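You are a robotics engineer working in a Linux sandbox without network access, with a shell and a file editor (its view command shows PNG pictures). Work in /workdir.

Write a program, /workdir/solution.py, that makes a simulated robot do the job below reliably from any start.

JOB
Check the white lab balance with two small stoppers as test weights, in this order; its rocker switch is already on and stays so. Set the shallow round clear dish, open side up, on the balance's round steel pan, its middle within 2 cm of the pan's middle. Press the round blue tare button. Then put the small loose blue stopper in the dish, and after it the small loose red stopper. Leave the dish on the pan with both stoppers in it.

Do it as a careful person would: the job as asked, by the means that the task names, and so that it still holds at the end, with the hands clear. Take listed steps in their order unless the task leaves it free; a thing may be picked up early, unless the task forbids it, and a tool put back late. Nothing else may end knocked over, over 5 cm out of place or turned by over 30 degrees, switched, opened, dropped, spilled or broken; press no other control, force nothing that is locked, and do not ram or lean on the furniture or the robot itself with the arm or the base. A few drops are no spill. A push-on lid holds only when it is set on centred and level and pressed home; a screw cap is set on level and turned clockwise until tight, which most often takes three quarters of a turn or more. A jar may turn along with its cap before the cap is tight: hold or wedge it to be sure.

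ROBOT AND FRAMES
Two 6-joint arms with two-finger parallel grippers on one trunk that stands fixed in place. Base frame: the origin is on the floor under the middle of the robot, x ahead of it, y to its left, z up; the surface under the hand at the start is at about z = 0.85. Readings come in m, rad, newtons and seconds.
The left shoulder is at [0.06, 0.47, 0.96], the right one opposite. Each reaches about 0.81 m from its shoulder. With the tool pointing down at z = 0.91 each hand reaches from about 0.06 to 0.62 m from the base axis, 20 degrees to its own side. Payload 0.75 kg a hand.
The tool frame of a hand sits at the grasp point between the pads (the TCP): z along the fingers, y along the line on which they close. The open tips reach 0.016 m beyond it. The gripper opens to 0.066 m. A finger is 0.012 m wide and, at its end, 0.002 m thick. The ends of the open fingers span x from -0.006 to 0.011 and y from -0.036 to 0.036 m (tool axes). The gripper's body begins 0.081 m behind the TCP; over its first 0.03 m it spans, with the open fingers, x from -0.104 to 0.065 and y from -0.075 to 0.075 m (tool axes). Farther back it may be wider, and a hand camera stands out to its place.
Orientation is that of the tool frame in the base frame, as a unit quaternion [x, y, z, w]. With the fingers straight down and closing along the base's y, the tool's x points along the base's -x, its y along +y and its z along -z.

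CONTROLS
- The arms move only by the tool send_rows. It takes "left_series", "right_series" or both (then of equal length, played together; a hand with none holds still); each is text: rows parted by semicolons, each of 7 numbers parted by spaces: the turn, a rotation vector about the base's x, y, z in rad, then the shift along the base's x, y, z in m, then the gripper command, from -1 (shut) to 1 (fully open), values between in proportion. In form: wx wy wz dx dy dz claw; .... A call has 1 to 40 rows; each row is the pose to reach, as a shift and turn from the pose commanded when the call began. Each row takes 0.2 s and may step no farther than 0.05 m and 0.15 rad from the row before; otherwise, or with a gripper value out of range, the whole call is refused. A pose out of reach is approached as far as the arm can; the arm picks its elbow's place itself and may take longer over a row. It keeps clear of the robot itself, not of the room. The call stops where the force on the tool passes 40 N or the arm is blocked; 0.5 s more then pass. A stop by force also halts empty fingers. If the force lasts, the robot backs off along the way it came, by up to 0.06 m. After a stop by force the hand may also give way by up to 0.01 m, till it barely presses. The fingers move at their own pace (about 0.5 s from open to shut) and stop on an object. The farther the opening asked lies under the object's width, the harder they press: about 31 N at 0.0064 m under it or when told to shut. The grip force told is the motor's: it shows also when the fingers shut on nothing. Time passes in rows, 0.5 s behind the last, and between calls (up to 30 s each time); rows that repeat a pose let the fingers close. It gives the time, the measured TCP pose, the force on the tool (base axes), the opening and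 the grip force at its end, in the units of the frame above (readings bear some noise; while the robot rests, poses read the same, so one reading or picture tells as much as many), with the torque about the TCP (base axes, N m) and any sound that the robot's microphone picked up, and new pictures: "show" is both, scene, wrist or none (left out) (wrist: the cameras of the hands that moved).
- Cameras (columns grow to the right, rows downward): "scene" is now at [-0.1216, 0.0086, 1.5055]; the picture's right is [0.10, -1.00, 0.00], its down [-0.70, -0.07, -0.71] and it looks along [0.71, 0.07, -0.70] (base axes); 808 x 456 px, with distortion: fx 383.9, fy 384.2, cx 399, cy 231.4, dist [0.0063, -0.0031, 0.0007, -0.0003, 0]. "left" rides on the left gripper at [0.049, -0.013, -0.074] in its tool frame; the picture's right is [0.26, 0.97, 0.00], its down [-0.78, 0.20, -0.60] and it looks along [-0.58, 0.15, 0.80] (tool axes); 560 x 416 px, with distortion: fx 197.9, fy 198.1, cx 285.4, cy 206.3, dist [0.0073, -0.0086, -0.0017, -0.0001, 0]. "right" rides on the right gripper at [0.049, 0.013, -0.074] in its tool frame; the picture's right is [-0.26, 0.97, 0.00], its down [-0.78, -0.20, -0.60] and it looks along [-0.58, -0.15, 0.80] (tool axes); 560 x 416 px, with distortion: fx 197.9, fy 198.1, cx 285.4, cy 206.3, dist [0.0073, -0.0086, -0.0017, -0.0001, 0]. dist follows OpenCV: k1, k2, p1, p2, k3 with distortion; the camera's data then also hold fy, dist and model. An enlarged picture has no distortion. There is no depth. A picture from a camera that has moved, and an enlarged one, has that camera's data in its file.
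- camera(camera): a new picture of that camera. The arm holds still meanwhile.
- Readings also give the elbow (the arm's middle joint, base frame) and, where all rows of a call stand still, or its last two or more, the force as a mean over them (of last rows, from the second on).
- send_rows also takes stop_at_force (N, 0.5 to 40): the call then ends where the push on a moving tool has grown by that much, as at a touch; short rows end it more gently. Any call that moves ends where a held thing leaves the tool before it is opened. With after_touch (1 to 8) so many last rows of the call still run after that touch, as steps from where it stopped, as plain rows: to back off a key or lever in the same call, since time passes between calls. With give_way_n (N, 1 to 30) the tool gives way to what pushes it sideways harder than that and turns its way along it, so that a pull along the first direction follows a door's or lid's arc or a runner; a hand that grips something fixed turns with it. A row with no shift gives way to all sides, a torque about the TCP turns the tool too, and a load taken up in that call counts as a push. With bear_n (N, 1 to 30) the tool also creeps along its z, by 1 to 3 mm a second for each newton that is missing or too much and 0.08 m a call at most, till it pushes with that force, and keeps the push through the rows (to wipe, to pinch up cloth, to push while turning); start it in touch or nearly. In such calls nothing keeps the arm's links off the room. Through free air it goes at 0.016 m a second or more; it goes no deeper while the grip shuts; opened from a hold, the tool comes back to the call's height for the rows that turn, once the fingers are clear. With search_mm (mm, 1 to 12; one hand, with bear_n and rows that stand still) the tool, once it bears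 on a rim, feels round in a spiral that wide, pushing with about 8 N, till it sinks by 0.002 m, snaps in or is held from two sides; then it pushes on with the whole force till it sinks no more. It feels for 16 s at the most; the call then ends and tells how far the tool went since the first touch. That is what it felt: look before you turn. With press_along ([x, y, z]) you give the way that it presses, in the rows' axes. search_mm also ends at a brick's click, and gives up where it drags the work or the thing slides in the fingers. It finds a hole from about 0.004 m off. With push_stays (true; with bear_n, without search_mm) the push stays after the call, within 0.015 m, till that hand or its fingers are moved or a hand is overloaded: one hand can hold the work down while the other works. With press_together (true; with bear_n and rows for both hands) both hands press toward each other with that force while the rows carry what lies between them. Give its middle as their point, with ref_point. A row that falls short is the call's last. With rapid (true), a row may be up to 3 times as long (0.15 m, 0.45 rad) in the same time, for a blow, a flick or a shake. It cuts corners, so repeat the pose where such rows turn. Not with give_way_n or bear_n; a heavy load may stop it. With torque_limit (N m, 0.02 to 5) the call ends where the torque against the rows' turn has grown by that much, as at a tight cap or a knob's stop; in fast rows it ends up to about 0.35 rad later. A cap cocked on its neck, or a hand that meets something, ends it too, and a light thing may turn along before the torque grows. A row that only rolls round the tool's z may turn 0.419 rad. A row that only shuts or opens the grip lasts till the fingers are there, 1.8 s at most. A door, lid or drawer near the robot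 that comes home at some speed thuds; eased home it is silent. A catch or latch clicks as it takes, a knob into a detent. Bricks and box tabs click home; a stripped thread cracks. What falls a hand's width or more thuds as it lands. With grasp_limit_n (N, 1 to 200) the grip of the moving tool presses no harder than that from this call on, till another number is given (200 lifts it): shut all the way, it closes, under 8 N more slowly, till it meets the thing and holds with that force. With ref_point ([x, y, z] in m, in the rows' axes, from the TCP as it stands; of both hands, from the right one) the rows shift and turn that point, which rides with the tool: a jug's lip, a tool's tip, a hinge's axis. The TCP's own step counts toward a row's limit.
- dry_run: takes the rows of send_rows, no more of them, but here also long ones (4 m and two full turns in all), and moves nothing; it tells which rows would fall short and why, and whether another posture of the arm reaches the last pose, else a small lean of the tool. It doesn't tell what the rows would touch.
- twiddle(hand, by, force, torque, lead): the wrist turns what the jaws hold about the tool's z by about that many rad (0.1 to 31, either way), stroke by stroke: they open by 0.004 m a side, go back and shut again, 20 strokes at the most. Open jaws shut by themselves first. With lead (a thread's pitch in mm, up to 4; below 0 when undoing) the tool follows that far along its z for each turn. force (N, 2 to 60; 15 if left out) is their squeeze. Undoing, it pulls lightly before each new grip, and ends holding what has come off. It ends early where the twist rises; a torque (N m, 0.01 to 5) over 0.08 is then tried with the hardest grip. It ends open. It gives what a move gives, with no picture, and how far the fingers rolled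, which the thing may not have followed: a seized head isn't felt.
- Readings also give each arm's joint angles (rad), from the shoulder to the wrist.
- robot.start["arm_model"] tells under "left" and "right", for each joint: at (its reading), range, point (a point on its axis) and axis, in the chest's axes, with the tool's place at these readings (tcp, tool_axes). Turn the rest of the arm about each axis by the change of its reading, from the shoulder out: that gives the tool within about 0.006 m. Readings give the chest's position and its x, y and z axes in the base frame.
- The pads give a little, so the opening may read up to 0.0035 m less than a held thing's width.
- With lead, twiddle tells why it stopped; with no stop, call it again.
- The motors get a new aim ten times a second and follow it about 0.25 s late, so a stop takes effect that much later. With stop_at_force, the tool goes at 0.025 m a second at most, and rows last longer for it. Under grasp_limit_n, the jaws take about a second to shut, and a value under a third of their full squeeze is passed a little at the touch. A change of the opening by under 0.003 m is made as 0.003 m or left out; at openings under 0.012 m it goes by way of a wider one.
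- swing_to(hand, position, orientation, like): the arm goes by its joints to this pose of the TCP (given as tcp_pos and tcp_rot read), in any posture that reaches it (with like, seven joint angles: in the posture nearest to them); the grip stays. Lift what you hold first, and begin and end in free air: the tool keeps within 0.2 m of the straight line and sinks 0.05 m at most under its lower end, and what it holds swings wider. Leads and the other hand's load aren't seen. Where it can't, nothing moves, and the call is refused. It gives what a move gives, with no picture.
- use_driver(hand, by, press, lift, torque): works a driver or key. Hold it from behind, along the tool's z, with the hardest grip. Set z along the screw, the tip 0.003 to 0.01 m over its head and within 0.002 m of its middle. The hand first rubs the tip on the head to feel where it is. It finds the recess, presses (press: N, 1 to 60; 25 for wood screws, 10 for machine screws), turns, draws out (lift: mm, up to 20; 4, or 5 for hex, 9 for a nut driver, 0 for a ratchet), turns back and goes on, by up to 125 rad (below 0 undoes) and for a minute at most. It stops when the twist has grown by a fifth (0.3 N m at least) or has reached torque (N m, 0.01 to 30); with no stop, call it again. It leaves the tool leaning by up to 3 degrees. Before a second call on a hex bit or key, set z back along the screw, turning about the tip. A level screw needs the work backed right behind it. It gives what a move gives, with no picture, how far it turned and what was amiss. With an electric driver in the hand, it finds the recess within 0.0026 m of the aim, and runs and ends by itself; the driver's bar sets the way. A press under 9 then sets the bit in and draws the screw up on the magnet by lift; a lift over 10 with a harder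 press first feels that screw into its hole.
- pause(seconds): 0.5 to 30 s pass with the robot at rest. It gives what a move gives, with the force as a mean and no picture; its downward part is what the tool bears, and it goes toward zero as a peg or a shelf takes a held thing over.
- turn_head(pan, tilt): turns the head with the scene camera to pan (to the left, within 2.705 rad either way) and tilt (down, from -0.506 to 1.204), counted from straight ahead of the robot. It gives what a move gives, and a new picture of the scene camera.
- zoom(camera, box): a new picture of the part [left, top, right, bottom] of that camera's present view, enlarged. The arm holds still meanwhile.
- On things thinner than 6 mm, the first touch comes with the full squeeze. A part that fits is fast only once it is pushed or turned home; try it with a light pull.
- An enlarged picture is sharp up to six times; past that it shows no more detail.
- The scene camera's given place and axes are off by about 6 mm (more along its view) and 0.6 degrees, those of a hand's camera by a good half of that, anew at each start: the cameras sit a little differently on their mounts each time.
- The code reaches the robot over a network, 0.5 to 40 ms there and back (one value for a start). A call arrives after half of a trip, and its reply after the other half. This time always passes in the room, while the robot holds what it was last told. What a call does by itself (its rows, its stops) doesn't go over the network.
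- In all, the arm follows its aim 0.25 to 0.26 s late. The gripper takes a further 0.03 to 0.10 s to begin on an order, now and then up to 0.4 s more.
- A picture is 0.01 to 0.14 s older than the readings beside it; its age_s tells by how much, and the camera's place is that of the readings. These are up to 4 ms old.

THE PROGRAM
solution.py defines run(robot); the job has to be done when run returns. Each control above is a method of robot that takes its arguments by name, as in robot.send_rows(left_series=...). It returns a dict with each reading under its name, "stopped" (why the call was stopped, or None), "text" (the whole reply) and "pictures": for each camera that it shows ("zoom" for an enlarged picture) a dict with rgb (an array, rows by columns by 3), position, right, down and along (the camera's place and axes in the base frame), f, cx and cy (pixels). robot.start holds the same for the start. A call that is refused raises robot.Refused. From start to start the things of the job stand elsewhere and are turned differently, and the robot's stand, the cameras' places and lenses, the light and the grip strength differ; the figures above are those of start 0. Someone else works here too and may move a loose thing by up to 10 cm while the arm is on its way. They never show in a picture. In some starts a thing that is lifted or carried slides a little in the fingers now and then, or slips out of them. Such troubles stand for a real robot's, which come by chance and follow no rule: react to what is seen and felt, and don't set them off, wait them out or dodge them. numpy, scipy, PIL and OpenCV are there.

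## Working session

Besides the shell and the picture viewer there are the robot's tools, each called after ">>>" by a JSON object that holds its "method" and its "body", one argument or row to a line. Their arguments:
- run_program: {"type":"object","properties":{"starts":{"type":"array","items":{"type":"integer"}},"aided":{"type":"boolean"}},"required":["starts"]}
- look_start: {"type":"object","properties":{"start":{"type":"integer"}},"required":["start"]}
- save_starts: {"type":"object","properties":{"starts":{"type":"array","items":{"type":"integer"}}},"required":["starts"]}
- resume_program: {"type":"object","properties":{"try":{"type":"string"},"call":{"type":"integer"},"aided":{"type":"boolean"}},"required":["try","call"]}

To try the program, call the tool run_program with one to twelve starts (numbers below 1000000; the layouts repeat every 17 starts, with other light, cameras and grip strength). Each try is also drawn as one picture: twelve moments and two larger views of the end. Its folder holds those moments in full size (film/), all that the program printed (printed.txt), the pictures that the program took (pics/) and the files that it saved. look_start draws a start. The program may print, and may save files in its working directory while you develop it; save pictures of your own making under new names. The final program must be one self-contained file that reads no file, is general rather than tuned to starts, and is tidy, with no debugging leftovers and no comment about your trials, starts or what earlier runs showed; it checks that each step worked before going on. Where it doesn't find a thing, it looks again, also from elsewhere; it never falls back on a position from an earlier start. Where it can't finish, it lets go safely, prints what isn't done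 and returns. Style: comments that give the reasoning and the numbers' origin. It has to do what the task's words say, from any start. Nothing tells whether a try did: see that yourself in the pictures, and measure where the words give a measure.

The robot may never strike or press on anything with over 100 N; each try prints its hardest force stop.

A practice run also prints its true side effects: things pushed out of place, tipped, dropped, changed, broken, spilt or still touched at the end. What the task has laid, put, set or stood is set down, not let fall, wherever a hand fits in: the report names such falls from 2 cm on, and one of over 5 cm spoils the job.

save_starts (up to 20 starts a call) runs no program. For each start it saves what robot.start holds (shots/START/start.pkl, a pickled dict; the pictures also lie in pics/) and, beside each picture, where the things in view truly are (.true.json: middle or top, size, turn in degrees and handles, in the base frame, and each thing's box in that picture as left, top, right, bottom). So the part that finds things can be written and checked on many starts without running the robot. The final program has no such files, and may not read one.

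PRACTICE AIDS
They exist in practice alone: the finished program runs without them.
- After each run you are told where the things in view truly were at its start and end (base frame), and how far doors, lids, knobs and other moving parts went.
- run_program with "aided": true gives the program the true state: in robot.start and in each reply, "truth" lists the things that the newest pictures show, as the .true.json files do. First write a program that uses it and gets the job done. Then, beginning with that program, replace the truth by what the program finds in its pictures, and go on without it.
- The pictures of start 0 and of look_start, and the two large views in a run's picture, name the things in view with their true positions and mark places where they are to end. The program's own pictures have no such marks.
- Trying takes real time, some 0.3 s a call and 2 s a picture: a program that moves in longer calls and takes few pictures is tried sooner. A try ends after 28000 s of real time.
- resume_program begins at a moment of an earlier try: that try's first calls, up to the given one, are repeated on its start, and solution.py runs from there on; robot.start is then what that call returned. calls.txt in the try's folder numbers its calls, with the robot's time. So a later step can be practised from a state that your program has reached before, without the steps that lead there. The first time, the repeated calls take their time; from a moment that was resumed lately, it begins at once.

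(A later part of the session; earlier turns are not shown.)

View /tmp/check170010.png

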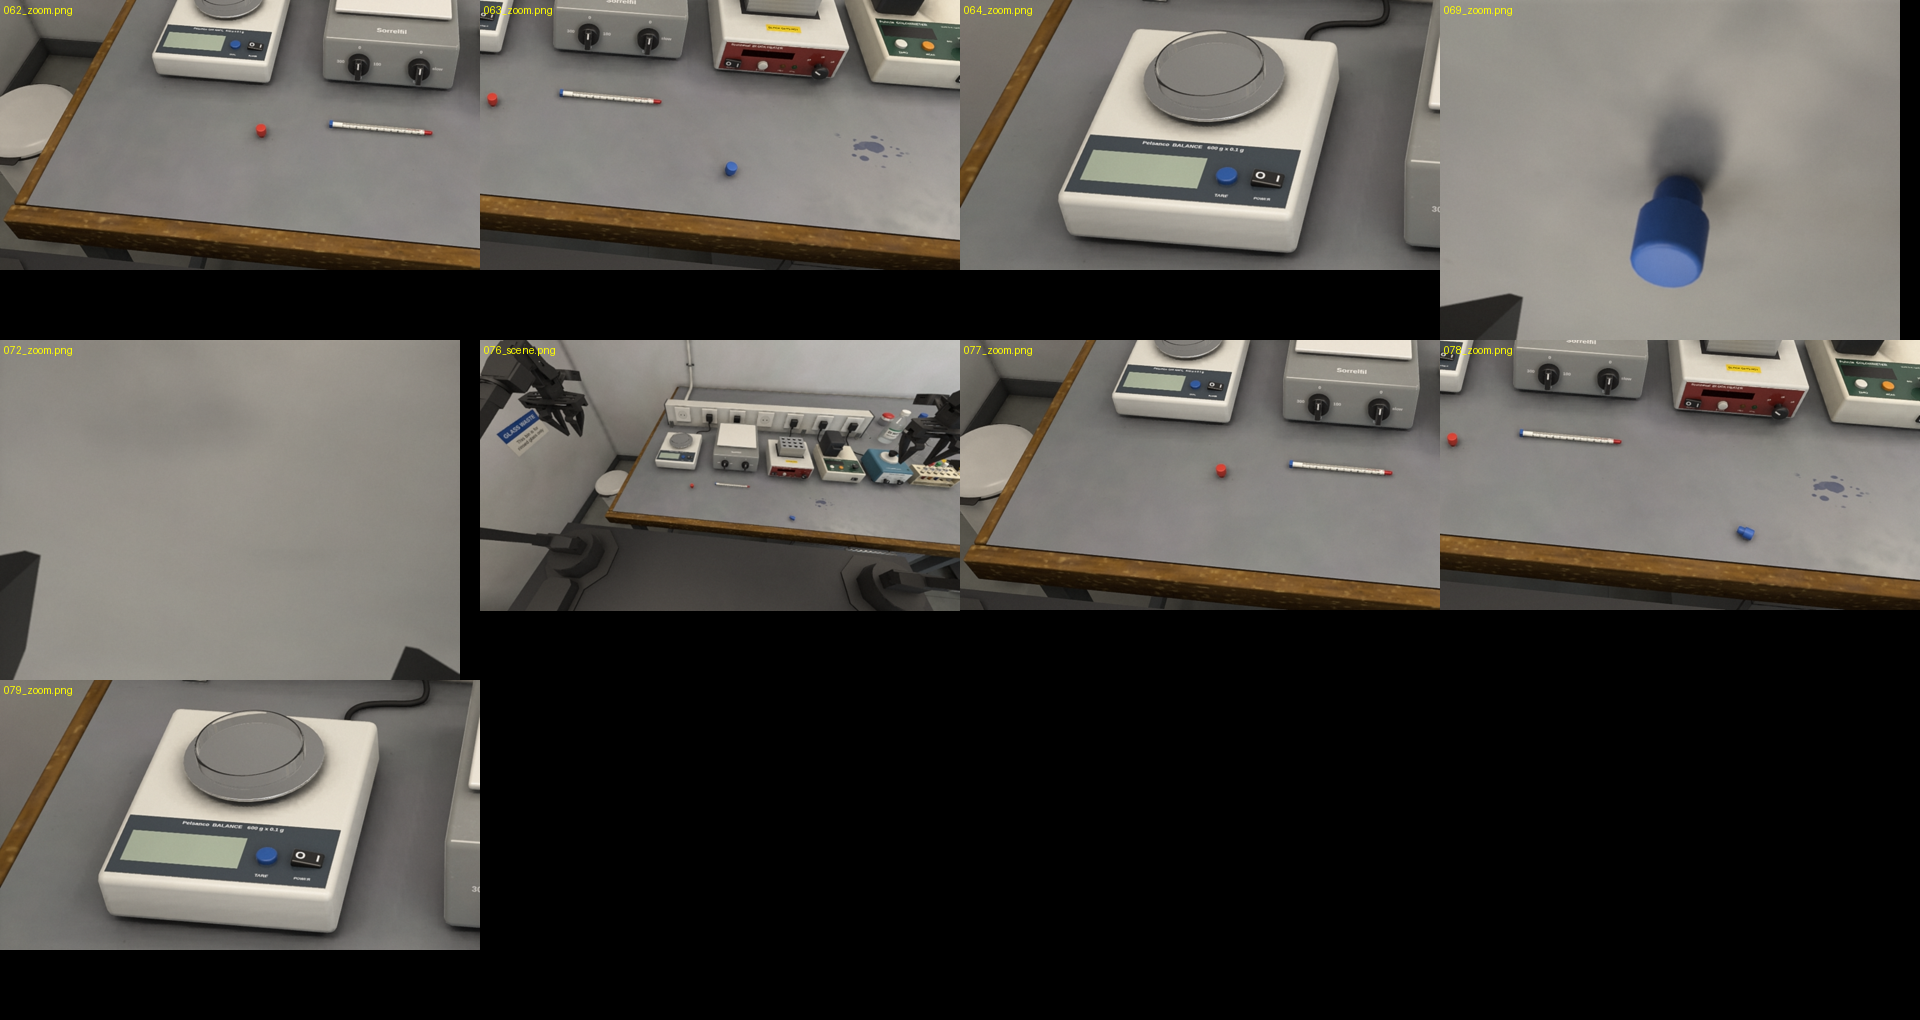

